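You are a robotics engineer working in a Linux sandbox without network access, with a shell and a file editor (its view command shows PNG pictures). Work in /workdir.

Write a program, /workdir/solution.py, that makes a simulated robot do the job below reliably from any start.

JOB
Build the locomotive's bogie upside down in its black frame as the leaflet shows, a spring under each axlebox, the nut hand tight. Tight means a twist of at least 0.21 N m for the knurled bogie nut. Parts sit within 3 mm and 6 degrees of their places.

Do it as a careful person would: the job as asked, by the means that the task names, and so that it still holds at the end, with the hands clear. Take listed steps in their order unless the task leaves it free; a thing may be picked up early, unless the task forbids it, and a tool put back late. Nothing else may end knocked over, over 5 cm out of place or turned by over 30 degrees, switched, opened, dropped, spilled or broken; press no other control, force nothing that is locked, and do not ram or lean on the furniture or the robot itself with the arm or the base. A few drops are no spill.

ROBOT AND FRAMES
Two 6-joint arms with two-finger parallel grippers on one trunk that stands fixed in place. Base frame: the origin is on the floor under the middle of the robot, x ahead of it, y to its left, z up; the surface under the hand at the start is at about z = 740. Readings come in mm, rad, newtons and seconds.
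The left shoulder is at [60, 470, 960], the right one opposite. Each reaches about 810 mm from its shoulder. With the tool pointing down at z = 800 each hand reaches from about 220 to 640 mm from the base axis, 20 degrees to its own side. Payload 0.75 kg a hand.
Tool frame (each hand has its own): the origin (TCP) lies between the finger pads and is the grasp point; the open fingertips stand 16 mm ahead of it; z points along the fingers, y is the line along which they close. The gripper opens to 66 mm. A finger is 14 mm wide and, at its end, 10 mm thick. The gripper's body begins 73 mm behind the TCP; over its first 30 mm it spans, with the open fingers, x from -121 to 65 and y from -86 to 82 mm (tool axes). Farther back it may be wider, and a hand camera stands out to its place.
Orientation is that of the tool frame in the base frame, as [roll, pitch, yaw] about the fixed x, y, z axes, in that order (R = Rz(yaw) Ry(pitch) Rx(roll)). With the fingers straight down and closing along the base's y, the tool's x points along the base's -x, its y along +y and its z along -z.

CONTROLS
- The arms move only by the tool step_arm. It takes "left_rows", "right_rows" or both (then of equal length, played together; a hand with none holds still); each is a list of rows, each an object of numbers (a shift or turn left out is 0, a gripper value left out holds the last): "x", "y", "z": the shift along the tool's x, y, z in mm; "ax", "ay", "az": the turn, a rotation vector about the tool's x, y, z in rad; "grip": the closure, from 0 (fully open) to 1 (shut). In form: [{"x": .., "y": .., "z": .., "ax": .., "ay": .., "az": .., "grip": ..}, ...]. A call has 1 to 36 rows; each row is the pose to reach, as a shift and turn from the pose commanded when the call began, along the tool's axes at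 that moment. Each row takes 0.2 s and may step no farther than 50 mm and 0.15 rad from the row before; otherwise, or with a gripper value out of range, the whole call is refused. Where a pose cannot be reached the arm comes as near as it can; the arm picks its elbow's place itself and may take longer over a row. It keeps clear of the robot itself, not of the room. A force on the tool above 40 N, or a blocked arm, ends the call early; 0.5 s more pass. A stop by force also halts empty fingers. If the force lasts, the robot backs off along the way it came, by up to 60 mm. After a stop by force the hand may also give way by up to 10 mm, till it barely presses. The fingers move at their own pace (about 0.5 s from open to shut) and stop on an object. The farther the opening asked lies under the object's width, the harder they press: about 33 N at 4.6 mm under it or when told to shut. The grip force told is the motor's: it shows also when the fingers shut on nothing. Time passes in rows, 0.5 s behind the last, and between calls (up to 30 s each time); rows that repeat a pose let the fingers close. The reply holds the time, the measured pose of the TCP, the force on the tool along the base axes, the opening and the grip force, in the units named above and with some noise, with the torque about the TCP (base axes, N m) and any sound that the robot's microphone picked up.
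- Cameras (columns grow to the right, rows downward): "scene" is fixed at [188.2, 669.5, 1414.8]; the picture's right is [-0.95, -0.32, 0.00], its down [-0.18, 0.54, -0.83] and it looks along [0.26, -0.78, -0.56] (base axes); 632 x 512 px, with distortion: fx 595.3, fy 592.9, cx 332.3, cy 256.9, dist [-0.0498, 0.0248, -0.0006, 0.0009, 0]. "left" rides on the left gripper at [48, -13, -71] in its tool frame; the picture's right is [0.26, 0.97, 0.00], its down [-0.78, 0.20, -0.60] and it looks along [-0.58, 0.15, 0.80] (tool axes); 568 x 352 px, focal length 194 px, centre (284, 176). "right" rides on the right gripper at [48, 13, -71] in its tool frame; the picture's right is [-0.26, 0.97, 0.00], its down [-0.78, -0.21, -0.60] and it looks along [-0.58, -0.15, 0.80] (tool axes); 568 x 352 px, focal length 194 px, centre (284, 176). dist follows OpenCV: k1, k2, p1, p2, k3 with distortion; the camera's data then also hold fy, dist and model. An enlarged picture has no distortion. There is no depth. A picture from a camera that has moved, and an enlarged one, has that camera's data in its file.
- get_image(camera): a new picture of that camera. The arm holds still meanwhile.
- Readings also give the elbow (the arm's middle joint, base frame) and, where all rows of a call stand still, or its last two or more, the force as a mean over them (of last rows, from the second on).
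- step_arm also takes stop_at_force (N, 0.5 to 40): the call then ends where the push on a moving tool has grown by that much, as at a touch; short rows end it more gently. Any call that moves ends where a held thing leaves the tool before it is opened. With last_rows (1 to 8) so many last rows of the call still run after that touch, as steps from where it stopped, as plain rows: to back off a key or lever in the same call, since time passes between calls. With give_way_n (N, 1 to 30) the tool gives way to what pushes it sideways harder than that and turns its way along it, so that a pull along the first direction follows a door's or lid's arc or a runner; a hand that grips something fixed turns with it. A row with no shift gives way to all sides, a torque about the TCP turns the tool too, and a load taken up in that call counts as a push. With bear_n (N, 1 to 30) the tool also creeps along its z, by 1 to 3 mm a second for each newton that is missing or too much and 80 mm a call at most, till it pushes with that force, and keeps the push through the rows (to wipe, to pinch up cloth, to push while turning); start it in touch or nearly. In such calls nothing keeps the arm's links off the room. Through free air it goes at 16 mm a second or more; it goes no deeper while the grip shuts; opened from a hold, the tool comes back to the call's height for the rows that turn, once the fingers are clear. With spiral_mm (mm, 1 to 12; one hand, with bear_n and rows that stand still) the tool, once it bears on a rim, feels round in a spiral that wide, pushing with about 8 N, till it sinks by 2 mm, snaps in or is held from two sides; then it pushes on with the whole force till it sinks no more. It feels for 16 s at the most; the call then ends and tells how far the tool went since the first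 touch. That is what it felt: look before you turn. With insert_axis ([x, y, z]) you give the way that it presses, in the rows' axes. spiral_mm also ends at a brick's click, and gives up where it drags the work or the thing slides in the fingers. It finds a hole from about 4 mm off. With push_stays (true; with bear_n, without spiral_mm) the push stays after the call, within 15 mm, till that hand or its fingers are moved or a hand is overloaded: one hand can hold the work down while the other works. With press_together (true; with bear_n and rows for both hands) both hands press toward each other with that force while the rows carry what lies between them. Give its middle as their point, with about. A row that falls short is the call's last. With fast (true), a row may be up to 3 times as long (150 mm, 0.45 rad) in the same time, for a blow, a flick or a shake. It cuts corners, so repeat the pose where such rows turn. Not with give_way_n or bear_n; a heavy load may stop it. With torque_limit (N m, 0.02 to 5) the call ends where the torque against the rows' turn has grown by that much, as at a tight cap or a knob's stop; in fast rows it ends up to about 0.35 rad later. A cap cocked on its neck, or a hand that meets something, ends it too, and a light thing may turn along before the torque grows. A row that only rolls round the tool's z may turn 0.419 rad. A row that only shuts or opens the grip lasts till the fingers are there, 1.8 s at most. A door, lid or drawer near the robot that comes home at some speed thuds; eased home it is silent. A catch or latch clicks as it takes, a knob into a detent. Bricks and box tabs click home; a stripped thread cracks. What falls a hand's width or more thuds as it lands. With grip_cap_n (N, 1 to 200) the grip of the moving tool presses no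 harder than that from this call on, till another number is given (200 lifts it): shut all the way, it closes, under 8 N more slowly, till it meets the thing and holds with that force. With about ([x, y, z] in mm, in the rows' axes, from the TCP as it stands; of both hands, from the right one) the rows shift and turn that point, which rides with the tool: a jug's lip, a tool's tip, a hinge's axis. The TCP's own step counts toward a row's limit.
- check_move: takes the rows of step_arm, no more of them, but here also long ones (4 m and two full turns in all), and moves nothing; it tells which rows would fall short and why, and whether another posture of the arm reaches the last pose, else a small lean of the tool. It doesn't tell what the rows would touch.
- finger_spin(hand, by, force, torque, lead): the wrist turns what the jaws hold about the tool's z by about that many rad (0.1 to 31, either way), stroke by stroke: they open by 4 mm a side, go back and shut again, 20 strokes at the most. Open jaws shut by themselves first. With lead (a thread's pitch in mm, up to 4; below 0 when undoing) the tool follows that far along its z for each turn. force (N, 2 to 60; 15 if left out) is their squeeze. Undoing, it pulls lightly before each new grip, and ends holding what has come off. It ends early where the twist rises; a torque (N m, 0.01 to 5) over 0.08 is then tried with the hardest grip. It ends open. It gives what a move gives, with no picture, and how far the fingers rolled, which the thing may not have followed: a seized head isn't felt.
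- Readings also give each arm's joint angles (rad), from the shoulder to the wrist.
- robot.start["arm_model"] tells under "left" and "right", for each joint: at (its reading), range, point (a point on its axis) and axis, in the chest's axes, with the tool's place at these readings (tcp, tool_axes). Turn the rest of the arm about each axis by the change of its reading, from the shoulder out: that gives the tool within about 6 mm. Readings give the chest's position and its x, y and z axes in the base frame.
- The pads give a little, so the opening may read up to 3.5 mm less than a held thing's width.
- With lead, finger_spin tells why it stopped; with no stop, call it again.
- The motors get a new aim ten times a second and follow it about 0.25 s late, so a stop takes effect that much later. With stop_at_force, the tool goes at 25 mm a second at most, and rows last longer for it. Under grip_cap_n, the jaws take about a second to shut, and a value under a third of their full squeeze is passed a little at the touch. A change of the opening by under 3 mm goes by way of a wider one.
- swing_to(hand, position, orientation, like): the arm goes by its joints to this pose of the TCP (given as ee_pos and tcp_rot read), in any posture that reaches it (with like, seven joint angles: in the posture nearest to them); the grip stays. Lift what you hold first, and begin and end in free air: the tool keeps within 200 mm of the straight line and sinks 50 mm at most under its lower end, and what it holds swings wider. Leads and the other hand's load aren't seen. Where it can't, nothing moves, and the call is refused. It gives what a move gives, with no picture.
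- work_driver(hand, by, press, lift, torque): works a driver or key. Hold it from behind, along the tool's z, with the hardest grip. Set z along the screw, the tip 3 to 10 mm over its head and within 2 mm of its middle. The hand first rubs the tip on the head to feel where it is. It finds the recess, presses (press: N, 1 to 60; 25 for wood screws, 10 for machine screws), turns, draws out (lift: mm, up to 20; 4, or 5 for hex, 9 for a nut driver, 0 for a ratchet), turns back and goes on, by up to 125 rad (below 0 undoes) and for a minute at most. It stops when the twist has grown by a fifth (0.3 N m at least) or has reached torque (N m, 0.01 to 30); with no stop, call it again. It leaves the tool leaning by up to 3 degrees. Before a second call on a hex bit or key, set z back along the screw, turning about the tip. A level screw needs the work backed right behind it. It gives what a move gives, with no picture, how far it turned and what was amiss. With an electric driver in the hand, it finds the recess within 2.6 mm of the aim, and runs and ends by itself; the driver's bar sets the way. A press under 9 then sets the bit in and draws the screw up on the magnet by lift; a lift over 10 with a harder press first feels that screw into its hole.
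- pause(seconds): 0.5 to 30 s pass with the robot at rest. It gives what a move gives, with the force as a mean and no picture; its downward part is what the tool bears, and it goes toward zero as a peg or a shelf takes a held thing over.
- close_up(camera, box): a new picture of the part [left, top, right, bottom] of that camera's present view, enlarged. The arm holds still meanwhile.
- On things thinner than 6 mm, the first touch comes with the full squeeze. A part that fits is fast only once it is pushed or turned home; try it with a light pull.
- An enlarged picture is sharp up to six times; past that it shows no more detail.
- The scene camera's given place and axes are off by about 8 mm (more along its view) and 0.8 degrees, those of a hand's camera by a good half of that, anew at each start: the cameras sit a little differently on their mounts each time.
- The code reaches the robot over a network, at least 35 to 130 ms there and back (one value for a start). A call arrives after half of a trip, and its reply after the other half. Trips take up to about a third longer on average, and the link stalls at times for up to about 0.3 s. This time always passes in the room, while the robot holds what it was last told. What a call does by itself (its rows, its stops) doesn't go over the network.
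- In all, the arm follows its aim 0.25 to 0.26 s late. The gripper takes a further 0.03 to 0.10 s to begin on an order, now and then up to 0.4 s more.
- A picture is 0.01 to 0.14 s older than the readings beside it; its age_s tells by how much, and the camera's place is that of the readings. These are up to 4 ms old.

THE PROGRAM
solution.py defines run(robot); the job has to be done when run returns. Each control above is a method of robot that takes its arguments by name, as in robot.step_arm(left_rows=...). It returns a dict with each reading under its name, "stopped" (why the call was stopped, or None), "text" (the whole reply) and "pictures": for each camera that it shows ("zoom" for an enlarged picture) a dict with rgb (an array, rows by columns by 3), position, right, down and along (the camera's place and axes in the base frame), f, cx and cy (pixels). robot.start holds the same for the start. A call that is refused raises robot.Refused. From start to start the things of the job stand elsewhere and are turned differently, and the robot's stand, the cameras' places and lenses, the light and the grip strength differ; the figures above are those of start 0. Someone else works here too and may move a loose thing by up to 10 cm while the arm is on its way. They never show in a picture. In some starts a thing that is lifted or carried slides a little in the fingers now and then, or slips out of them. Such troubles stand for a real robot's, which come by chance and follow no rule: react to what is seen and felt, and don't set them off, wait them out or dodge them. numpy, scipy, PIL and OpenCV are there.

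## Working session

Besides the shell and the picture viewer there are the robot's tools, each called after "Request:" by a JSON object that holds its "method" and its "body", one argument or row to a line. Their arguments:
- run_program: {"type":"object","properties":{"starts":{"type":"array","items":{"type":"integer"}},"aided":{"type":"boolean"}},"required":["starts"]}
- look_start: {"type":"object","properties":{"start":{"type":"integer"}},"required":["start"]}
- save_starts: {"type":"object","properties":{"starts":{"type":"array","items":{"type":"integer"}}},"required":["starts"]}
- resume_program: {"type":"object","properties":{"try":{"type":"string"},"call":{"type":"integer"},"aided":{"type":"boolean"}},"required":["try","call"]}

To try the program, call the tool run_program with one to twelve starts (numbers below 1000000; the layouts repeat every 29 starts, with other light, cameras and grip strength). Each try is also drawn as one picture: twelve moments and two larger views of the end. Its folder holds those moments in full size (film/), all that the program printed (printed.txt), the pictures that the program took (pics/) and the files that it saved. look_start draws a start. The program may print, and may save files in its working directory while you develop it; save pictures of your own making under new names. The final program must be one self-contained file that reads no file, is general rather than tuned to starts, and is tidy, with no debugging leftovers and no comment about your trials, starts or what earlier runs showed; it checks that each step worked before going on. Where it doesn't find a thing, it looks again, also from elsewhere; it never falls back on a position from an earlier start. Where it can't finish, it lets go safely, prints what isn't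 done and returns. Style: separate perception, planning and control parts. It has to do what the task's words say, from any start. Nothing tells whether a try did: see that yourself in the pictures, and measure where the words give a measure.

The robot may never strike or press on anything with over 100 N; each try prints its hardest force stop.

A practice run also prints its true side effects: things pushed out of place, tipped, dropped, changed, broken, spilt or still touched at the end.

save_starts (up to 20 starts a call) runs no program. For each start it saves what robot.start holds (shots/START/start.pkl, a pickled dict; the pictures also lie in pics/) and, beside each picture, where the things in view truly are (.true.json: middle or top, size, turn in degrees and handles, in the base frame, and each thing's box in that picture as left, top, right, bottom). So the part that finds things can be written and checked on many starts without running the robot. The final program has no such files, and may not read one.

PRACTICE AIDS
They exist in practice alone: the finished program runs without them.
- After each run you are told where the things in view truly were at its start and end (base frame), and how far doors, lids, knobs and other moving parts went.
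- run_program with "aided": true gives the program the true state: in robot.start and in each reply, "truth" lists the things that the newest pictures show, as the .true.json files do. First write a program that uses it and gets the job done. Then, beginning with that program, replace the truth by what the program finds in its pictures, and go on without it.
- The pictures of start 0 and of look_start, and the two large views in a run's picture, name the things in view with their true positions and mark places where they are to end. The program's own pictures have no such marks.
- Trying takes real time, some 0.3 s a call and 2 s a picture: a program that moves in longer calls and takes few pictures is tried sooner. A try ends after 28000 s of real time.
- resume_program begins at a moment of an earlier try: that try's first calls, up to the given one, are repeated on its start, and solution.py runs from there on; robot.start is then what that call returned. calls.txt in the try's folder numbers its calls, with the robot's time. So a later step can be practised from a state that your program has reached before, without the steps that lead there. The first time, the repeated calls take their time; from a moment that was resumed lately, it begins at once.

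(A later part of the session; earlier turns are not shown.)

```bash
cd /workdir && cat src/h_eyes.py; cat dev/env.py dev/devlib.py
```

```text
# ======================================================================================
# Control: getting to know the hands and the table
# ======================================================================================

def varied(arm, tools, count):
    """So many of the poses, as unlike in their joints as can be, in an order that is quick to visit."""
    joints = arm.chain.joints(np.array(tools)) * vec(2, 3, 2, 2, 2, 0.8)
    chosen = [int(np.argmin(np.linalg.norm(joints - np.median(joints, 0), axis=1)))]
    while len(chosen) < min(count, len(tools)):
        chosen.append(int(np.linalg.norm(joints[:, None] - joints[chosen], axis=2).min(1).argmax()))
    return [tools[index] for index in sorted(chosen, key=lambda index: joints[index, 5])]


def parking(arm):
    return pose((320, arm.chain.shoulder[1], 1020), pointing())


VIEWING_LEANS = [(0, 0)] + [(lean, aside) for lean in (12, 24, 36, 46) for aside in (-60, -30, 0, 30, 60)] + [
    (12, aside) for aside in (120, 180, 240)]


class Bench:
    """The two arms and what they know of the table."""

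    def __init__(self, robot):
        self.robot = robot
        self.left, self.right = Arm(robot, "left"), Arm(robot, "right")
        self.calibration = Calibration([self.left, self.right])
        self.overviews, self.stock, self.move = [], None, None

    def soar(self, arm, goal):
        """Go to a pose high above everything on the table."""
        arm.follow(arm.chain.sweep(arm.tool, goal), BRISK)

    def park(self, arm):
        if self.stock:
            self.cross(arm, parking(arm))
        else:
            self.soar(arm, parking(arm))

    def find_board(self, arm):
        side = np.sign(arm.chain.shoulder[1])
        for x, y, z, yaw, lean in ((330, 70, 1040, 0, 15), (330, 180, 1080, -35, 25), (380, 20, 1000, -20, 0)):
            self.soar(arm, pose((x, side * y, z), pointing(side * rad(yaw), rad(lean), side * rad(yaw))))
            view = arm.look()
            guess = spot_board(view)
            fit = fit_board(view, guess.pose, rough=True)
            log("board", arm.side, guess.score, fit.score, fit.count, fit.pose[:3, 3])  # DEV
            if guess.score > 0.3 and fit.score > 0.5 and fit.count > 170:
                return view, fit
        raise Trouble("the parts board was not found")

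    def calibrate(self, arm):
        """Look at the board from many postures, and at the fingertips."""
        calibration = self.calibration
        view, fit = self.find_board(arm)
        calibration.add(arm, view, fit, "board")
        calibration.solve()
        centre = flat_pose(*calibration.things["board"])[:3, 3]
        tools = [arm.facing(centre, pointing(rad(yaw), rad(lean), arm.chain.bearing(centre) + rad(aside)), distance)
                 for yaw in range(0, 360, 30) for lean in (0, 15, 30, 42) for aside in (-35, 0, 35)
                 for distance in (270, 340)]
        tools = [tool for tool in tools if arm.chain.slack(tool) > 0.03 and tool[2, 3] > TABLE + 165
                 and 290 < tool[0, 3] < centre[0] + 40 and abs(arm.chain.joints(tool)[5]) < 2.3]
        seen_fingers = False
        for index, tool in enumerate(varied(arm, tools, 8)):
            self.soar(arm, tool)
            view = arm.look()
            self.overviews.append((arm, view))
            fit = fit_board(view, flat_pose(*calibration.things["board"]), rough=True)
            log("  view", fit.score, fit.count, view.joints)  # DEV
            if fit.score > 0.5 and fit.count > 120:
                calibration.add(arm, view, fit, "board")
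            if index > 1 and not seen_fingers:
                views = [arm.look(apply(arm.tool, (PAD_X, side * 36, 12)), 4) for side in (1, -1)]
                fit = fit_fingers(views)
                log("  fingers", fit.score)  # DEV
                seen_fingers = fit.score > 0.8
                if seen_fingers:
                    calibration.add(arm, views[0], fit)
            misfits = calibration.solve()
        log(misfits, calibration.values * np.r_[[57.3] * 6, 1, 1, 1, [57.3] * 3], calibration.things)  # DEV

    def get_to_know(self):
        """Calibrate both arms, map the table and find the parts."""
        for arm, other in ((self.left, self.right), (self.right, self.left)):
            self.park(other)
            self.calibrate(arm)
        for arm, view in self.overviews:
            arm.orient(view)
        views, self.overviews = [view for _, view in reversed(self.overviews)], []
        self.stock = Stock(Ground(flat_pose(*self.calibration.things["board"]), views))
        for view in views:
            self.stock.add_large(view.screened([]))
        self.stock.triangulate(views)
        self.search(self.stock.missing, None)

    # ---- getting about ----

    def cross(self, arm, goal):
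        """Take the hand, and what it holds, over everything to the goal; after a stop, higher and more slowly."""
        move = self.move if self.move and self.move.arm is arm else None
        room = self.stock.room(move and move.part)
        load = move and apply(inverse(move.grasp), move.part.kind.shape.vertices)
        for stops in range(5):
            try:
                way = room.route(arm.chain, arm.tool, goal, arm.gap, load, 25 * stops)
                if move and (arm.stalls_on(way) or stops and overload(arm.read, arm.load) > -0.6):
                    for stage in room.hoisting(arm.chain, arm.tool, arm.gap, load, arm.load):
                        arm.follow(stage, CARRYING / 2 / (1 + stops / 2), trust=0)
                        log("  hoist", arm.tool[:3, 3], arm.read, overload(arm.read, arm.load), arm.reply[arm.side + "_force"])  # DEV
                    way = room.route(arm.chain, arm.tool, goal, arm.gap, load, 25 * stops)
                return arm.follow(way, (CARRYING if move else BRISK) / (1 + stops))
            except Stopped:
                pass
            finally:
                if move:
                    self.feel_hold(move)
        raise Trouble("the arm was stopped on its way")

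    def feel_hold(self, move):
        """Note where the carried part now is, provided that the fingers still hold it."""
        move.part.pose = move.arm.tool @ inverse(move.grasp)
        if not move.arm.holds(move.width):
            raise Trouble(f"the {move.part.kind.name} has left the fingers")

    def travel(self, arm, goal):
        """Cross to the goal when the other hand has made way."""
        other = self.left if arm is self.right else self.right
        if norm(other.tool[:3, 3] - parking(other)[:3, 3]) > 30:
            self.park(other)
        self.cross(arm, goal)

    def viewpoint(self, arm, target, distance, without=None, shunned=(), upright=0.0):
        """A tool pose with a steep, free view of the target, if any, and not from the shunned places."""
        room, outward = self.stock.room(without, self.move and self.move.part), arm.chain.bearing(target)
        tools = np.array([arm.facing(target, pointing(rad(yaw), rad(lean), outward + rad(aside)), distance)
                          for yaw in range(0, 360, 20) for lean, aside in VIEWING_LEANS])
        costs = posture_cost(arm.chain, tools)
        tools, costs = tools[np.isfinite(costs)], costs[np.isfinite(costs)]
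        if not len(tools):
            return None
        cameras = tools @ arm.mount
        sights = unit(cameras[:, :3, 3] - target)
        rays = (target + circle(4, 4))[:, None, None] + sights[:, None] * np.arange(6, 150, 3)[:, None]
        costs = 0.1 * costs + np.arccos(sights[:, 2]) + 2 * (rays[..., 2] < at(room.tops, rays)).any(2).mean(0)
        costs += upright * np.abs(cameras[:, 0, 0]) + 0.1 * np.abs(arm.chain.joints(tools) - arm.read).max(1)
        for eye in shunned:
            costs += np.maximum(1 - np.linalg.norm(sights - unit(eye - target), axis=1) / 0.45, 0)
        costs += np.where(room.lack(tools, arm.gap) < 0, 0, np.inf)
        return tools[costs.argmin()] if np.isfinite(costs.min()) else None

    def face(self, arms, target, distance, **wishes):
        """Bring the first of the arms that can see the target to where it does."""
        for arm, farther in itertools.product(arms, (0, 50, 110)):
            tool = self.viewpoint(arm, target, distance + farther, **wishes)
            if tool is not None:
                self.travel(arm, tool)
                return arm
        return None

    def arms_for(self, point):
        return sorted((self.left, self.right), key=lambda arm: norm(point - arm.chain.shoulder) + 90 * (arm is self.left))

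    # ---- searching ----

    def scan(self, arms, target, distance, shunned):
        """Look over a stretch of the table for the parts that are missing."""
        stock = self.stock
        arm = self.face(arms, target, distance, shunned=shunned, upright=0.5)
        if arm:
            if arm.gap > 25:
                arm.open_to(14)
            if set(stock.missing()) & set(LARGE):
                stock.add_large(arm.look())
            view = arm.look(target + distance / 330 * corners((-95, -140, 0), (95, 140, 0)))
            shunned.append(view.eye)
            for kind in stock.missing():
                for spot in stock.spots(kind, view) if kind in SMALL else ():
                    if kind in stock.missing():
                        fit = recognise(kind, arm.look(spot + corners((-25, -25, 0), (25, 25, 0))), spot, stock.ground, stock.bodies())
                        log("  spot", kind.name, spot, fit.score, fit.pose[:3, 3])  # DEV
                        note_fit(STATE["view"], kind, fit)  # DEV
                        stock.note(kind, fit)

    def clear_up_doubts(self):
        """Look from near by at the spots that may be missing parts."""
        stock, checked = self.stock, []
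        doubts, stock.doubts = sorted(stock.doubts, key=lambda doubt: -doubt.margin), []
        for doubt in doubts:
            known = [part.middle for part in stock.parts + [other for other in checked if other.kind is doubt.kind]]
            if doubt.kind in stock.missing() and all(norm(doubt.middle - point) > 11 for point in known) and len(checked) < 6:
                checked.append(doubt)
                arm = self.face(self.arms_for(doubt.middle), doubt.middle, 170)
                if arm:
                    fit = stock.refit(doubt, arm.look(doubt.surroundings))
                    log("  doubt", doubt.kind.name, doubt.middle, doubt.score, fit.score)  # DEV
                    note_fit(STATE["view"], doubt.kind, fit)  # DEV
                    stock.note(doubt.kind, fit)
        stock.doubts = []

    def search(self, wanted, near):
        """Scan about the point, if one is given, and then the whole table twice, while wanted() holds."""
        board = self.stock.ground.board
        rounds = [[(apply(board, (x * way, y, 5)), 330) for y, way in rows for x in columns] for rows, columns in (
            (((-50, 1), (-290, -1), (190, 1)), (-130, 0, 130)), (((250, -1), (70, 1), (-170, -1), (-390, 1)), (-170, -60, 60, 160)))]
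        if near is not None:
            near = vec(*near[:2], TABLE + 5)
            rounds = [[(near, 300)], [(near + shift, 330) for shift in circle(1, 4) * (110, 130, 0)]] + [
                sorted(stations, key=lambda station: norm(station[0] - near)) for stations in rounds]
        shunned = []
        for index, stations in enumerate(rounds):
            earlier = list(shunned)
            for target, distance in stations:
                if wanted():
                    seen_from = list(earlier) * (index > 0)
                    self.scan(self.arms_for(target), target, distance, seen_from)
                    shunned += seen_from[-1:]
            self.clear_up_doubts()
        log("stock", [(part.kind.name, part.middle, round(part.score, 2)) for part in self.stock.loose()], [k.name for k in self.stock.missing()])  # DEV
import glob as _g
for _f in sorted(_g.glob('/workdir/src/*.py')): exec(compile(open(_f).read(),_f,'exec'))
for _f in ('devlib','dv','plot','truth'): exec(open('/workdir/dev/%s.py'%_f).read().split("if __name__")[0])
def log(*a): print(*[round(float(x),2) if isinstance(x,(float,np.floating)) else x for x in a])
def load(run):
    d=pickle.load(open(sorted(glob.glob(f'/workdir/runs/{run}*'))[0]+'/views.pkl','rb')); V=[]
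    for e in d['views']:
        v=View(e['picture'],e['camera']); v.__dict__.update({k:e[k] for k in e if k not in('camera',)}); V.append(v)
    return V,d
def bright(rgb,g=0.7): return np.clip(255*(rgb/255.)**g,0,255).astype(np.uint8)
class FakeRobot:
    def __init__(s,n): s.start=pickle.load(open(f'/workdir/shots/{n}/start.pkl','rb'))
def arms_of(n):
    r=FakeRobot(n); return {s:Arm(r,s) for s in ('left','right')}
def greyed(v):
    g=np.stack(np.meshgrid(np.arange(0,568,4),np.arange(0,352,4)),-1).reshape(-1,2)
    seen=v.sees(v.eye+300*v.rays(g),-5); im=bright(v.rgb).copy()
    for u,w in g[~seen]: im[w,u]=(255,0,0)
    return im
def calibrated8():
    V,d=load('008'); A=arms_of(0); vals,th=pickle.load(open('/workdir/dev/cal8.pkl','rb'))
    for a,v in zip(A.values(),vals): a.offsets,a.mount=v[:6].copy(),nudged(a.nominal_mount,v[6:])
    for v in V: A[v.side].orient(v)
    return V,flat_pose(*th['board'])
def ortho(v,P,x0,x1,y0,y1,z,res):
    X,Y=np.meshgrid(np.arange(x0,x1,res),np.arange(y1,y0,-res)); pts=apply(P,np.dstack([X,Y,X*0+z]))
    im=cv2.remap(bright(v.rgb),*v.project(pts).astype(np.float32).transpose(2,0,1),cv2.INTER_CUBIC)
    for x in np.arange(math.ceil(x0/20)*20,x1,20): u=int((x-x0)/res); cv2.line(im,(u,0),(u,6),(255,0,0)); cv2.putText(im,'%d'%x,(u-10,28),0,0.35,(255,0,0))
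    for y in np.arange(math.ceil(y0/20)*20,y1,20): u=int((y1-y)/res); cv2.line(im,(0,u),(6,u),(255,0,0)); cv2.putText(im,'%d'%y,(8,u+4),0,0.35,(255,0,0))
    return im
def survey(n):
    """calibrated views of run 017, truth moved into the calibrated frame"""
    V,d=load('017_start%d'%n); A=arms_of(n)
    for a,v in zip(A.values(),d['cal']): a.offsets,a.mount=v[:6].copy(),nudged(a.nominal_mount,v[6:])
    for v in V: A[v.side].orient(v)
    B=flat_pose(*d['things']['board']); T=d['truth']; c=[t for t in T if t['name']=='bogie parts board'][0]['centre']
    M=B@inverse(flat_pose(c[0],c[1],0))
    for t in T+[v.tag for v in V if isinstance(v.tag,dict)]: t['p']=apply(M,t['centre'])
    return V,B,T,A
SURVEYS=(1,3,4,6,7,10,12,13)
KIND={'bogie frame':FRAME,'bogie spring':SPRING,'bronze axlebox':AXLEBOX,'wheel set':WHEEL_SET,'keep plate':KEEP_PLATE,'thick washer':WASHER,'knurled bogie nut':NUT}
def stream(path):
    out=[]
    with open(path,'rb') as f:
        while True:
            try: out.append(pickle.load(f))
            except EOFError: return out
def rundir(run): return sorted(_g.glob('/workdir/runs/%s'%run.replace('_','_start')))[0]
BYNAME={k.name:k for k in LARGE+SMALL}
class Run:
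    def __init__(s,run):
        s.d=rundir(run); s.raw={e['n']:e for f in _g.glob(s.d+'/views*.pks') for e in stream(f)}
        s.fits=stream(s.d+'/fits.pks') if os.path.exists(s.d+'/fits.pks') else []
    def view(s,n):
        e=s.raw[n]; v=View({**e['picture'],'rgb':cv2.imdecode(e['picture']['rgb'],1)},e['camera'])
        v.__dict__.update({k:e[k] for k in('tool','joints','gap','side','n')}); v.screens=[(fingers(round(v.gap)),v.tool,0.8)]; return v
    def job(s,k=-1): return load_job(sorted(_g.glob(s.d+'/job_*.pk'))[k])
    def show(s,ns,cols=4,size=300,half=None,overlay=True):
        ims=[];lab=[]
        for n in ns:
            v=s.view(n); F=[f for f in s.fits if f[0]==n]
            if half and F: v=v.cut(F[0][2][:3,3],half,0.01)
            k=size/v.size[0]
            ims.append(draw(v,[(BYNAME[f[1]].shape,f[2]) for f in F] if overlay else [],k,0.7)); lab.append('%d %s'%(n,' '.join('%.2f'%f[3] for f in F)))
        tile(ims,cols,labels=lab)

import pickle, time, os, sys
np.set_printoptions(precision=2, suppress=True, linewidth=250)
TAG, STATE = [""], dict(n=0, calls=0, truth=[], fits=0)
cpu = lambda: round(time.process_time(), 1)
def log(*a):
    a = [round(float(x), 2) if isinstance(x, (float, np.floating)) else x for x in a]
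    with open("log.txt", "a") as f: print(*a, file=f)
def keep_view(view, picture):
    STATE["n"] += 1; view.n = STATE["n"]; STATE["view"] = view
    with open("views%02d.pks" % (STATE["n"] // 60), "ab") as f:
        pickle.dump(dict(n=view.n, picture={**picture, "rgb": cv2.imencode(".png", picture["rgb"])[1]}, camera=view.camera, tool=view.tool, joints=view.joints, gap=view.gap, side=view.side), f)
    log("    view", view.n, "f %.0f" % view.f)
def note_lag(arm, aim, moved, trust, way):
    with open("lags.pks", "ab") as f: pickle.dump((arm.side, STATE["calls"], arm.read.copy(), aim, moved, arm.heading.copy(), arm.load, trust, len(way), arm.reply[arm.side + "_force"]), f)
def note_fit(view, kind, fit):
    with open("fits.pks", "ab") as f: pickle.dump((view.n, kind.name, fit.pose, fit.score, [(getattr(s, "label", None), p) for s, p, _ in view.screens]), f)
for _k in LARGE + SMALL: _k.shape.label = _k.name
NAMES = {'bogie frame': 'frame', 'bogie spring': 'spring', 'bronze axlebox': 'axlebox', 'wheel set': 'wheel set', 'keep plate': 'keep plate', 'thick washer': 'washer', 'knurled bogie nut': 'nut'}
def truth_near(part, job):
    T = STATE["truth"]
    if "board" not in STATE: return ""
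    M = job.stock.ground.board @ inverse(flat_pose(*STATE["board"][:2], 0))
    c = [(apply(M, t["centre"]), t) for t in T if NAMES.get(t["name"]) == part.kind.name]
    if not c: return ""
    p, t = min(c, key=lambda e: norm(e[0] - part.middle))
    out = "true %s tilt %s" % (p, t["tilt"])
    F = [t for t in T if t["name"] == "bogie frame"]
    if F and norm(vec(*t['centre'])[:2] - F[0]['centre'][:2]) < 110: out += " in frame %s" % apply(inverse(flat_pose(*F[0]["centre"][:2], rad(F[0]["yaw"]))), t["centre"])
    return out
def truth_held(part, job, view, fit):
    if "board" not in STATE: return ""
    M = job.stock.ground.board @ inverse(flat_pose(*STATE["board"][:2], 0))
    c = [(apply(M, t["centre"]), t) for t in STATE["truth"] if NAMES.get(t["name"]) == part.kind.name]
    if not c: return ""
    p, t = min(c, key=lambda e: norm(e[0] - part.middle))
    return "true-fit %s tilt %s/%.0f" % ((p - fit.pose[:3, 3]) @ view.tool[:3, :3], t["tilt"], np.degrees(part.kind.rest_of(fit.pose)[2]))
class _P(pickle.Pickler):
    def persistent_id(self, o):
        if isinstance(o, Kind): return ("kind", o.name)
        if isinstance(o, Spy): return ("robot", 0)
        if type(o) is type and o.__name__ in ("Job", "Arm", "Chain", "Stock", "Ground", "Part", "Seat", "Move", "Planner", "Calibration") : return ("class", o.__name__)
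def load_job(path, robot=None):
    class U(pickle.Unpickler):
        def persistent_load(self, pid):
            return robot if pid[0] == "robot" else globals()[pid[1]] if pid[0] == "class" else [k for k in LARGE + SMALL if k.name == pid[1]][0]
    import gzip
    return U(gzip.open(path, "rb")).load()
def checkpoint(job, tag=""):
    import gzip
    with gzip.open("job_%04d%s.pk" % (STATE["calls"], tag), "wb", compresslevel=1) as f: _P(f).dump(job)
class Spy:
    def __init__(self, robot): self.robot, self.start, self.Refused = robot, robot.start, robot.Refused; self.note(robot.start)
    def note(self, r):
        if r.get("truth"):
            STATE["truth"] = r["truth"]
            for t in r["truth"]:
                if t["name"] in NAMES or "parts board" in t["name"]: STATE.setdefault("all", {})[t["name"], tuple(np.round(np.array(t["centre"]) / 3))] = t
            for t in r["truth"]:
                if t["name"] == "bogie parts board": STATE["board"] = t["centre"]
        r.pop("truth", None)
    def __getattr__(self, name):
        def call(**k):
            STATE["calls"] += 1
            r = getattr(self.robot, name)(**k); self.note(r)
            odd = {key: r[key] for key in r if not key.startswith(("left_", "right_", "chest")) and key not in ("text", "stopped", "time_s", "pictures", "taken") and "joints allow" not in key and "times; it" not in key and "stops so far" not in key and "stopped in" not in key}
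            if odd or r["stopped"]: log("  !!", STATE["calls"], name, r["stopped"] and r["stopped"][:75], odd)
            return r
        return call
RESUME = None  #R
def resumed(robot):
    spy = Spy(robot)
    if RESUME: job = load_job(RESUME, spy); STATE["calls"] = int(os.path.basename(RESUME)[4:8])
    else: job = Job(spy)
    for a in (job.left, job.right):
        if not hasattr(a, "load"): a.load = 0.0; a.sag -= DROOP * a.chain.rates(a.read)[2]
    job.robot = job.left.robot = job.right.robot = spy
    return job
```

```bash
cd /workdir && cat src/e_kin.py src/f_room.py src/g_arm.py
```

```text
# ======================================================================================
# Planning: the arm's kinematics
# ======================================================================================

UPPER_ARM, FOREARM, HAND, OPENING = vec(60.0, 0.0, 300.0), 300.0, 199.7, 66.0
CRANK = math.atan2(UPPER_ARM[0], UPPER_ARM[2])
JOINT_LOW = vec(-2.9, -1.55, 0.50, -2.4, 0.28, -2.9)
JOINT_HIGH = vec(2.9, 1.19, 2.75, 2.4, 2.12, 2.9)
LINK_WEIGHTS, SHOULDER_LIFT = (19.8, 10.9, 3.3), 10.3


def pointing(yaw=0.0, lean=0.0, bearing=0.0):
    """Tool axes with the fingers down, turned by yaw, their tips swung out by lean toward bearing."""
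    return turn(lean * vec(math.sin(bearing), -math.cos(bearing), 0)) @ rot_z(yaw) @ np.diag([-1.0, 1.0, -1.0])


class Chain:
    """The six joints of one arm, from the shoulder out."""

    def __init__(self, shoulder):
        self.shoulder = np.asarray(shoulder, float)

    def tool(self, q):
        upper = rot_z(q[0]) @ rot_y(q[1])
        fore = upper @ rot_y(q[2])
        hand = fore @ rot_z(q[3]) @ rot_y(q[4]) @ rot_z(q[5])
        return pose(self.shoulder + upper @ UPPER_ARM + FOREARM * fore[:, 2] + HAND * hand[:, 2], hand)

    def rates(self, q):
        """How the tool's position changes with each joint, as [axis, joint]."""
        here = self.tool(q)[:3, 3]
        return np.array([self.tool(q + 1e-4 * axis)[:3, 3] - here for axis in np.eye(6)]).T / 1e-4

    def joints(self, tools):
        """The elbow-up joint angles for one tool pose or a stack of them."""
        x, y, z = np.moveaxis(tools[..., :3, 3] - HAND * tools[..., :3, 2] - self.shoulder, -1, 0)
        upper = norm(UPPER_ARM)
        bend = np.arccos(np.clip((x * x + y * y + z * z - upper ** 2 - FOREARM ** 2) / (2 * upper * FOREARM), -1, 1))
        waist = np.arctan2(y, x)
        rise = np.arctan2(np.hypot(x, y), z) - np.arctan2(FOREARM * np.sin(bend), upper + FOREARM * np.cos(bend))
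        cw, sw, cp, sp = np.cos(waist), np.sin(waist), np.cos(rise + bend), np.sin(rise + bend)
        fore = np.stack([np.stack(axis, -1) for axis in ((cw * cp, sw * cp, -sp), (-sw, cw, 0 * sw),
                                                         (cw * sp, sw * sp, cp))], -2)
        m = fore @ tools[..., :3, :3]
        return np.stack([waist, rise - CRANK, bend + CRANK, np.arctan2(m[..., 1, 2], m[..., 0, 2]),
                         np.arccos(np.clip(m[..., 2, 2], -1, 1)), np.arctan2(m[..., 2, 1], -m[..., 2, 0])], -1)

    def slack(self, tools):
        """How far the joints stay from their limits (below zero: out of reach)."""
        q = self.joints(tools)
        return np.minimum(q - JOINT_LOW, JOINT_HIGH - q).min(-1)

    def bearing(self, point):
        return math.atan2(point[1] - self.shoulder[1], point[0] - self.shoulder[0])

    def within_reach(self, tool):
        """The pose drawn in toward the shoulder as far as the elbow needs."""
        inward = -rot_z(self.bearing(tool[:3, 3]))[:, 0]
        for _ in range(60):
            if self.joints(tool)[2] > JOINT_LOW[2]:
                break
            tool = shifted(tool, 2 * inward)
        return tool

    def sweep(self, a, b):
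        """Tool poses from a to b with all joints turning evenly, never sagging under the line."""
        qa, qb = self.joints(a), self.joints(b)
        count = 1 + int(max(norm(b[:3, 3] - a[:3, 3]) / 12, np.abs(qb - qa).max() / 0.06))
        tools = []
        for share in np.arange(1, count + 1) / count:
            tool = self.tool(qa + share * (qb - qa))
            level = shifted(tool, EZ * (a[2, 3] + share * (b[2, 3] - a[2, 3]) - tool[2, 3]))
            tools.append(level if self.slack(level) > -0.05 else tool)
        return tools


def leverage(q):
    """How much a stretched elbow magnifies the joints' friction in the force that is read."""
    return 1 / np.sin(np.clip(q[..., 2] - CRANK, 0.2, HALF / 2))


def levers(q):
    """How far the upper arm, the forearm and the hand each reach out from the shoulder's axis."""
    pitch, swivel, bend = q[..., 1] + q[..., 2], q[..., 3], q[..., 4]
    return (norm(UPPER_ARM) * np.sin(q[..., 1] + CRANK), FOREARM * np.sin(pitch),
            HAND * (np.cos(bend) * np.sin(pitch) + np.sin(bend) * np.cos(swivel) * np.cos(pitch)))


def false_force(q, weight):
    """The force (N) that friction may show in a slow move through free air."""
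    return 3 + (4.5 + 0.45 * weight + 0.027 * sum(levers(q)[1:])) * leverage(q)


def overload(q, weight):
    """By how much (N m) the arm and its load weigh more than the shoulder lifts with ease."""
    return sum((share + weight) * lever for share, lever in zip(LINK_WEIGHTS, levers(q))) / 1000 - SHOULDER_LIFT


def line(a, b, step=6.0, swing_step=0.05):
    """Poses along the straight way from a to b."""
    way = difference(b, a)
    count = 1 + int(max(norm(way[:3]) / step, norm(way[3:]) / swing_step))
    return [nudged(a, way * k / count) for k in range(1, count + 1)]

# ======================================================================================
# Planning: room for the hand
# ======================================================================================

FAR = 10.0
HAND_BOXES = [((-120, -28, -150), (-56, 28, -92)), ((-56, -14, -140), (-30, 14, -116)), ((26, -24, -102), (67, 24, -72)),
              ((-29, -84, -115), (29, 84, -74)), ((-40, -40, -215), (32, 40, -115))]


def skin_of(low, high, spacing):
    """Points all over the faces of a box."""
    axes = [np.linspace(a, b, 2 + int((b - a) / spacing)) for a, b in zip(low, high)]
    points = np.stack(np.meshgrid(*axes), -1).reshape(-1, 3)
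    return points[(np.isclose(points, low) | np.isclose(points, high)).any(1)]


def hand_skin():
    """Points on the shut hand; for each, the way it goes as the hand opens and the extra room it needs."""
    pad = [skin_of((-7, 0, z), (7, 10, z), 4.9) for z in (16, 12, 8, 3, -3, -9, -16, -24, -34)]
    pad = [ring[(np.abs(ring[:, 0]) > 6) | (np.abs(ring[:, 1] - 5) > 4)] for ring in pad]
    blade = [skin_of((x0, y0, z), (x1, y1, z), 16) for z, x0, x1, y0, y1 in (
        (-8, -10, 13.5, 2.4, 12.6), (-16, -12.7, 15, 3.2, 16.3), (-24, -15.6, 16.7, 4, 19.9), (-32, -18.5, 18.2, 4.9, 23.5),
        (-40, -21.3, 19.8, 5.7, 27), (-50, -25, 28, 6.5, 32), (-62, -27, 24, 6.5, 32))]
    groups = [(np.vstack(points) * (1, side, 1), side, room) for points, room in ((pad, 0), (blade, -2)) for side in (1, -1)]
    for low, high in HAND_BOXES:
        fine, coarse = skin_of(low, high, 14), skin_of(low, high, 26)
        groups.append((np.vstack([fine[fine[:, 2] > -80], coarse[(coarse[:, 2] <= -80) & (coarse[:, 2] > low[2])]]), 0, 3))
    return tuple(np.concatenate(column) for column in zip(*[
        (points, np.full(len(points), side), np.full(len(points), room)) for points, side, room in groups]))


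SKIN, SKIN_SIDE, SKIN_ROOM = hand_skin()
FINGER_SKIN, BODY_SKIN = np.flatnonzero(SKIN_SIDE), np.flatnonzero(SKIN_SIDE == 0)
OUTERMOST = np.r_[np.flatnonzero((SKIN[:, 2] == TIP) & (np.abs(SKIN[:, 0]) > 6) & (np.abs(np.abs(SKIN[:, 1]) - 5) > 4)),
                  BODY_SKIN[ConvexHull(SKIN[BODY_SKIN]).vertices]]


def hand_points(tools, gaps, which=slice(None)):
    """The skin of the hand at each of the poses and openings, as [pose, point, axis]."""
    spread_by = (tools[:, :3, 1] * np.reshape(gaps, (-1, 1)) / 2)[:, None] * SKIN_SIDE[which, None]
    return SKIN[which] @ tools[:, :3, :3].transpose(0, 2, 1) + tools[:, None, :3, 3] + spread_by


@functools.lru_cache(maxsize=None)
def field_of(shape):
    """The distances from the shape, up to FAR, on a grid: its corner, its cell and its values."""
    cell, low = 0.75 if shape.radius < 30 else 1.5, shape.low - FAR
    values = np.full(((shape.high + FAR - low) / cell).astype(int) + 3, FAR, np.float32)
    for hull, planes in zip(shape.hulls, shape.planes):
        block = tuple(slice(int(a / cell), int(b / cell) + 2) for a, b in zip(hull.min(0) - shape.low, hull.max(0) + FAR - low))
        x, y, z = (axis * cell + corner for axis, corner in zip(np.ogrid[block], low))
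        height = functools.reduce(np.maximum, (a * x + b * y + c * z + d for a, b, c, d in planes))
        values[block] = np.minimum(values[block], height)
    return low, cell, values


def raised(tools, height):
    tools = np.array(tools)
    tools[..., 2, 3] += height
    return tools


def backed(tools, distance):
    return tools @ pose(-distance * EZ)


class Room:
    """The ground and the bodies (shape, pose) that the hand has to keep clear of."""

    TRAVEL_MARGIN, TRAVEL_SLOPE, TRAVEL_FLOOR = 16.0, 0.7, TABLE + 100

    def __init__(self, ground, bodies):
        self.ground, self.bodies = ground, [(FIXTURES, ground.board)] + bodies

    def with_body(self, shape, place):
        return Room(self.ground, self.bodies[1:] + [(shape, place)])

    def distances(self, points):
        """Each point's distance from the bodies, the board's sides and the clutter, up to FAR."""
        gaps = np.minimum(points[:, 2] - at(self.ground.canopy, points), FAR)
        low = np.flatnonzero(points[:, 2] < TABLE + BOARD_HEIGHT)
        gaps[low] = np.minimum(gaps[low], self.ground.beyond_board(points[low]))
        low = np.flatnonzero(points[:, 2] < at(self.skyline, points))
        x, y, z = points[low].T
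        for shape, place in self.bodies:
            box = apply(place, shape.box_corners)
            (x0, y0, _), (x1, y1, z1) = box.min(0) - FAR, box.max(0) + FAR
            near = low[(x > x0) & (x < x1) & (y > y0) & (y < y1) & (z < z1)]
            if len(near):
                corner, cell, values = field_of(shape)
                cells = (apply(inverse(place), points[near]) - corner) / cell
                gaps[near] = np.minimum(gaps[near], map_coordinates(values, cells.T, order=1, cval=FAR))
        return gaps

    def clearance(self, tools, gaps, which=slice(None)):
        """How far the hand stays from everything but the ground under it, for each pose and opening."""
        points = hand_points(tools, gaps, which)
        return (self.distances(points.reshape(-1, 3)).reshape(len(tools), -1) - SKIN_ROOM[which]).min(1)

    def height(self, tools, gaps):
        """How high the hand stands over the table or the board."""
        points = hand_points(tools, gaps, OUTERMOST)
        return (points[..., 2] - self.ground.level(points) - SKIN_ROOM[OUTERMOST]).min(1)

    def tops(self):
        """A map of the bodies' heights (zero where there is none)."""
        tops = np.zeros(GRID.shape[:2], np.float32)
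        hulls = [apply(place, hull) for shape, place in self.bodies for hull in shape.hulls]
        for hull in sorted(hulls, key=lambda hull: hull[:, 2].max()):
            cells = ((hull[:, 1::-1] - GRID_LOW[::-1]) / CELL).round().astype(np.int32)
            cv2.fillConvexPoly(tops, cv2.convexHull(cells), float(hull[:, 2].max()))
        return tops

    def skyline(self):
        """A map of the height above which no body is near."""
        return cv2.dilate(self.tops, np.ones((round(2 * FAR / CELL) + 1,) * 2)) + FAR

    def ceiling(self):
        """A map of the least height to travel at."""
        tops = np.maximum(np.maximum(self.tops, self.ground.canopy), TABLE + 28).astype(np.float32)
        return cv2.dilate(tops, disc(self.TRAVEL_MARGIN / CELL)) + self.TRAVEL_MARGIN

    def free(self):
        """A map of the distance to the nearest thing or edge."""
        bare = self.ground.open & (self.tops == 0) & (np.abs(self.ground.outside) > CELL)
        return cv2.distanceTransform(bare.astype(np.uint8), cv2.DIST_L2, 3) * CELL

    def lack(self, tools, gap, load=None, floor=0.0):
        """By how much each pose is too low to travel at; load holds points in the tool's axes."""
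        points = hand_points(tools, gap)
        if load is not None:
            points = np.concatenate([points, load @ tools[:, :3, :3].transpose(0, 2, 1) + tools[:, None, :3, 3]], 1)
        return (np.maximum(at(self.ceiling, points), np.reshape(floor, (-1, 1))) - points[..., 2]).max(1)

    def route(self, chain, start, goal, gap, load=None, higher=0.0):
        """Poses from the start up, over all that stands in the way or may have been put there, and down to the goal."""
        way = np.array([start] + chain.sweep(start, goal))
        along = np.cumsum(np.r_[0, np.linalg.norm(np.diff(way[:, :2, 3], axis=0), axis=1)])
        lifted, floor = way, (self.TRAVEL_FLOOR + higher) * (np.minimum(along, along[-1] - along) > 30)
        for _ in range(2):
            least = lifted[:, 2, 3] + self.lack(lifted, gap, load, floor)
            heights = (least - self.TRAVEL_SLOPE * np.abs(along[:, None] - along)).max(1)
            heights = np.maximum(heights, lifted[:, 2, 3])
            lifted = np.array([chain.within_reach(tool) for tool in raised(way, heights - way[:, 2, 3])])
        return line(start, lifted[0]) + list(lifted[1:]) + line(lifted[-1], goal)

    def hoisting(self, chain, start, gap, load, weight):
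        """Stages of poses that bring in a load which is too heavy for the shoulder where it is.

        The elbow lifts it and the wrist tucks it under the forearm; only then does the shoulder
        rise and the elbow bend. These two never work against each other, which would read as a blow.
        """
        first, best = chain.joints(start), None
        most_lift = max(first[2] - CRANK - 0.22, 0)
        for lift in np.unique(np.minimum(np.arange(0, 0.6, 0.08), most_lift)):
            wrists = [backed(chain.tool(q), HAND)[:3, 3] for q in (first, first - lift * np.eye(6)[2])]
            lifted = chain.joints(shifted(start, wrists[1] - wrists[0]))
            for swivel, bend, roll in itertools.product((0, -0.5, 0.5, -0.9, 0.9), (1.0, 1.5, 1.85, 2.12), (0, -0.7, 0.7)):
                tucked = np.r_[lifted[:3], swivel, max(bend, lifted[4]), np.clip(lifted[5] + roll, -2.8, 2.8)]
                cost = 10 * max(overload(tucked, weight), 0) + leverage(tucked) + 0.3 * np.abs(tucked - lifted).sum()
                if best is None or cost < best[0]:
                    tools = np.array([chain.tool(q) for q in np.linspace(lifted, tucked, 7)])
                    cost += max(self.lack(tools, gap, load).max(), 0) ** 2 / 30
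                    if best is None or cost < best[0]:
                        best = cost, lifted, tucked
        _, lifted, tucked = best
        risen = tucked - vec(0, 0.33, 0.04, 0, 0, 0)
        stations = [first, lifted, tucked, risen, risen + vec(0, 0.02, 0.45, 0, -0.3, 0)]
        return [[chain.tool(q) for q in np.linspace(a, b, 13)[1:]] for a, b in zip(stations, stations[1:])]

# ======================================================================================
# Control: one arm, its gripper and its camera
# ======================================================================================

ROW_TIME, MOST_ROWS = 0.2, 36
CLEAR_PIXEL = (284, 80)
BRISK, CARRYING, STEADY, GENTLE = 170.0, 130.0, 70.0, 25.0
PLAY = vec(2.2, 13.0, 5.5, 2.5, 3.0, 3.3) / 1000
DROOP = vec(0, 0.08, 0.02, 0, 0, 0) / 1000
LOAD_DROOP, LOAD_PLAY = vec(0, 7, 1, 9, 16, 0) / 1e6, vec(0, 3.3, 0.5, 1.7, 3, 0) / 1e6
DRAG, FORCE_LIMIT = vec(0, -13.0, 24.0, 0, 0, 0), 38.0
LEAST_TURN = vec(1.0, 1.5, 3.0, 5.0, 1.5, 6.0) / 1000


class Trouble(Exception):
    """A step did not go as planned."""


class Stopped(Trouble):
    """A move was cut short."""


def camera_pose(picture):
    axes = np.array([picture["right"], picture["down"], picture["along"]]).T
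    return pose(picture["position"], Rotation.from_matrix(axes).as_matrix())


class Arm:
    """Moves one tool through true poses, making up for the joints' offsets and friction."""

    def __init__(self, robot, side):
        self.robot, self.side = robot, side
        start = robot.start
        self.chain = Chain(vec(*start["chest position"]) + start["arm_model"][side]["point"][1])
        self.offsets, self.trim = np.zeros(6), np.zeros(6)
        self.take(start)
        self.aim = self.chain.tool(self.read)
        self.nominal_mount = inverse(self.aim) @ camera_pose(start["pictures"][side])
        self.mount = self.nominal_mount
        self.sag, self.heading, self.load = vec(0, 0.033, 0.008, 0, 0, 0), np.zeros(6), 0.0
        self.picture_size = vec(*start["pictures"][side]["rgb"].shape[1::-1])
        self.lens = {key: start["pictures"][side][key] for key in ("f", "cx", "cy")}

    def take(self, reply):
        axes = Rotation.from_euler("xyz", reply[self.side + "_tcp_rot"]).as_matrix()
        self.read = self.chain.joints(pose(reply[self.side + "_ee_pos"], axes))
        self.gap = reply[self.side + "_finger_gap"]
        self.reply = reply

    @property
    def tool(self):
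        return self.chain.tool(self.read + self.trim + self.offsets)

    @property
    def overloaded(self):
        return overload(self.read, self.load) > 0.15

    def stalls_on(self, tools):
        """Tells whether the shoulder would have to lift more than it can on the way through the poses."""
        path = self.chain.joints(np.array([self.tool] + list(tools)))
        return np.maximum(-np.diff(path[:, 1]), 0) @ (overload(path[1:], self.load) > 0.15) > 0.01

    # ---- moving ----

    def play_rows(self, aims, grip=None, **options):
        """Send the aims, in as many calls as it takes."""
        for first in range(0, len(aims), MOST_ROWS):
            batch, back, rows = aims[first:first + MOST_ROWS], inverse(self.aim), []
            for aim in batch:
                step = back @ aim
                rows.append(dict(zip(("x", "y", "z", "ax", "ay", "az"), map(float, np.r_[step[:3, 3], turn_of(step)]))))
                if grip is not None:
                    rows[-1]["grip"] = float(grip)
            try:
                self.take(self.robot.step_arm(**{self.side + "_rows": rows}, **options))
            except self.robot.Refused as refusal:
                raise Stopped(f"a move was refused: {refusal}") from None
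            self.aim = batch[-1]
            log("      rows", STATE["calls"], self.side, len(rows), "STOP" if self.reply["stopped"] else "", self.tool[:3, 3], self.gap)  # DEV
            short = [key for key in self.reply if "out of reach" in key]
            if self.reply["stopped"] or short:
                self.lose_aim()
                raise Stopped(self.reply["stopped"] or short[0])

    def lose_aim(self):
        self.aim = self.chain.tool(self.read)

    def lead(self, q):
        """How far each joint's aim has to lie beyond its angle, against weight and friction."""
        lift = self.chain.rates(q)[2]
        return self.sag + (DROOP + self.load * LOAD_DROOP) * lift + self.heading * (PLAY + self.load * LOAD_PLAY * np.abs(lift))

    def drive(self, way, trust):
        """Take the joints through the angles, each with its lead.

        A joint that has next to no way to go keeps its aim. Trust is the weight that the lag
        seen at the end gets in the estimate of the sag.
        """
        aim, last, moved, aims = self.chain.joints(self.aim), self.read.copy(), np.zeros(6, bool), [self.aim]
        for index, q in enumerate(way):
            ahead = way[min(index + 2, len(way) - 1)] - last
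            going = np.abs(ahead) > LEAST_TURN
            self.heading[going], last[going] = np.sign(ahead)[going], q[going]
            moved |= going
            aim = np.where(moved, q + self.lead(q), aim)
            aims += line(aims[-1], self.chain.tool(aim), 48, 0.145)
        self.play_rows(aims[1:])
        note_lag(self, aim, moved, trust, way)  # DEV
        self.sag += trust * moved * (aim - self.read - self.lead(self.read))

    def bear(self, load):
        """Take up or hand over a weight (N) without moving."""
        aim, change = self.chain.joints(self.aim), (load - self.load) * LOAD_DROOP * self.chain.rates(self.read)[2]
        self.load = load
        if np.abs(change).max() > 0.002:
            self.play_rows([self.chain.tool(aim + share * change) for share in (0.5, 1)])

    def follow(self, tools, speed=STEADY, trust=0.8):
        """Go through the poses, easing in and out, and slowing at corners and where the joints' drag
        would be read as a blow."""
        path = np.vstack([self.read, self.chain.joints(np.array(tools)) - self.trim - self.offsets])
        here = [self.chain.tool(q) for q in path]
        steps = np.array([difference(b, a) for a, b in zip(here, here[1:])])
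        lengths, angles = np.linalg.norm(steps[:, :3], axis=1), np.linalg.norm(steps[:, 3:], axis=1)
        bends = np.r_[0, np.linalg.norm(np.diff(steps[:, :3] / np.maximum(lengths, 3)[:, None], axis=0), axis=1)]
        drag = np.abs(np.diff(path, axis=0) @ DRAG) * leverage(path[1:]) * (1 + 0.1 * self.load)
        spare = np.maximum(FORCE_LIMIT - false_force(path[1:], self.load), 5)
        times = np.max([lengths / speed, angles / min(0.6, speed / 200), drag / spare], 0)
        clock = np.cumsum(np.r_[0, times + bends * speed / 600 + 1e-6])
        count = math.ceil(clock[-1] / ROW_TIME)
        moments = np.arange(1, count + 1) / count * clock[-1]
        moments = np.r_[moments[0] / 8, moments[:-1], moments[-1] - moments[0] / 4, moments[-1]]
        self.drive(np.array([np.interp(moments, clock, column) for column in path.T]).T, trust)

    def go_straight(self, goal, speed=STEADY, trust=0.8):
        self.follow([self.chain.within_reach(tool) for tool in line(self.tool, goal)], speed, trust)

    def creep(self, shift, trust=0.45):
        """Shift the tool by a few millimetres with three joints only, so that the others stay stuck."""
        rates = self.chain.rates(self.read)
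        lifter = 2 if self.overloaded else 1
        used = max(([0, lifter, 4], [0, lifter, 3]), key=lambda used: abs(np.linalg.det(rates[:, used])))
        rates, step = rates[:, used], np.zeros(6)
        step[used] = np.linalg.solve(rates.T @ rates + 100 * np.eye(3), rates.T @ shift)
        count = max(2, math.ceil(norm(shift) / GENTLE / ROW_TIME))
        self.drive([self.read + step * k / count for k in range(1, count + 1)], trust)

    def ease(self, point, aside=0.7, above=0.9, stride=4.0, rounds=10):
        """Creep to the point, to within so much aside and above, or till something bars the way down.

        Tells how far above the point the tool has ended.
        """
        stalls = 0
        for _ in range(rounds):
            start, sag = self.tool[:3, 3], self.sag.copy()
            way = point - start
            if norm(way[:2]) < aside and -2 * above < -way[2] < above or stalls == 2:
                break
            way[2] = np.clip(way[2], -stride, stride) if not -2 * above < -way[2] < above else 0
            self.creep(way)
            barred = way[2] < -0.8 and start[2] - self.tool[2, 3] < -0.25 * way[2]
            stalls = stalls + 1 if barred else 0
            if barred and way[2] < -2:
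                self.sag = sag
            log("    ease", way, point - self.tool[:3, 3], self.reply[self.side + "_force"], stalls)  # DEV
        return self.tool[2, 3] - point[2]

    def heave(self, height):
        """Creep straight up, pulling the harder the longer the tool stays down."""
        goal, aim = self.tool[:3, 3] + height * EZ, self.chain.joints(self.aim)
        self.heading[1:3] = -0.6 if self.overloaded else -1, -1
        aim[1:3] = (self.read + self.lead(self.read))[1:3]
        self.play_rows([self.chain.tool(aim)] * 2)
        for _ in range(10):
            way = goal - self.tool[:3, 3]
            if way[2] < 2:
                return
            self.creep(np.clip(way, -5, 5), trust=0.9)
            log("    heave", goal - self.tool[:3, 3], self.reply[self.side + "_force"])  # DEV
        raise Trouble("the part does not come up")

    def roll(self, angle, step=0.4, **options):
        """Turn the last joint alone."""
        count = 1 + int(abs(angle) / step)
        self.play_rows([self.aim @ pose(rotation=rot_z(angle * k / count)) for k in range(1, count + 1)], **options)

    def open_to(self, gap):
        self.play_rows([self.aim] * 2, grip=np.clip(1 - gap / OPENING, 0, 1))

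    def holds(self, width):
        return width - 4.5 < self.gap < width + 2.5

    # ---- looking ----

    def camera_at(self, tool):
        return tool @ self.mount

    def facing(self, target, axes, distance, pixel=CLEAR_PIXEL):
        """The tool pose with these axes whose camera has the target at that pixel and distance."""
        ray = unit(vec(pixel[0] - self.lens["cx"], pixel[1] - self.lens["cy"], self.lens["f"]))
        return pose(target - axes @ apply(self.mount, distance * ray), axes)

    def look(self, around=None, magnification=6.0):
        """A picture; if points are given, enlarged to hold them, by magnification at the most."""
        if around is None:
            picture = self.robot.get_image(camera=self.side)["pictures"][self.side]
        else:
            local = apply(inverse(self.camera_at(self.tool)), np.atleast_2d(around))
            pixels = vec(self.lens["cx"], self.lens["cy"]) + self.lens["f"] * local[:, :2] / np.maximum(local[:, 2:], 20)
            pixels = np.clip(pixels, 0, self.picture_size)
            half = self.picture_size / 2 * np.clip((np.ptp(pixels, axis=0) / self.picture_size).max(), 1 / magnification, 1)
            middle = np.clip((pixels.min(0) + pixels.max(0)) / 2, half, self.picture_size - half)
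            box = [float(v) for v in np.r_[middle - half, middle + half]]
            picture = self.robot.close_up(camera=self.side, box=box)["pictures"]["zoom"]
        shown = self.chain.joints(camera_pose(picture) @ inverse(self.nominal_mount))
        self.trim = shown - self.read
        view = View(picture, None)
        view.joints, view.gap, view.side = shown, self.gap, self.side
        self.orient(view)
        keep_view(view, picture)  # DEV
        return view

    def orient(self, view):
        """Give the view its camera's pose and the fingers that screen it, by the present calibration."""
        view.tool = self.chain.tool(view.joints + self.offsets)
        view.camera = self.camera_at(view.tool)
        view.screens = [(fingers(round(view.gap)), view.tool, 0.8)]
```

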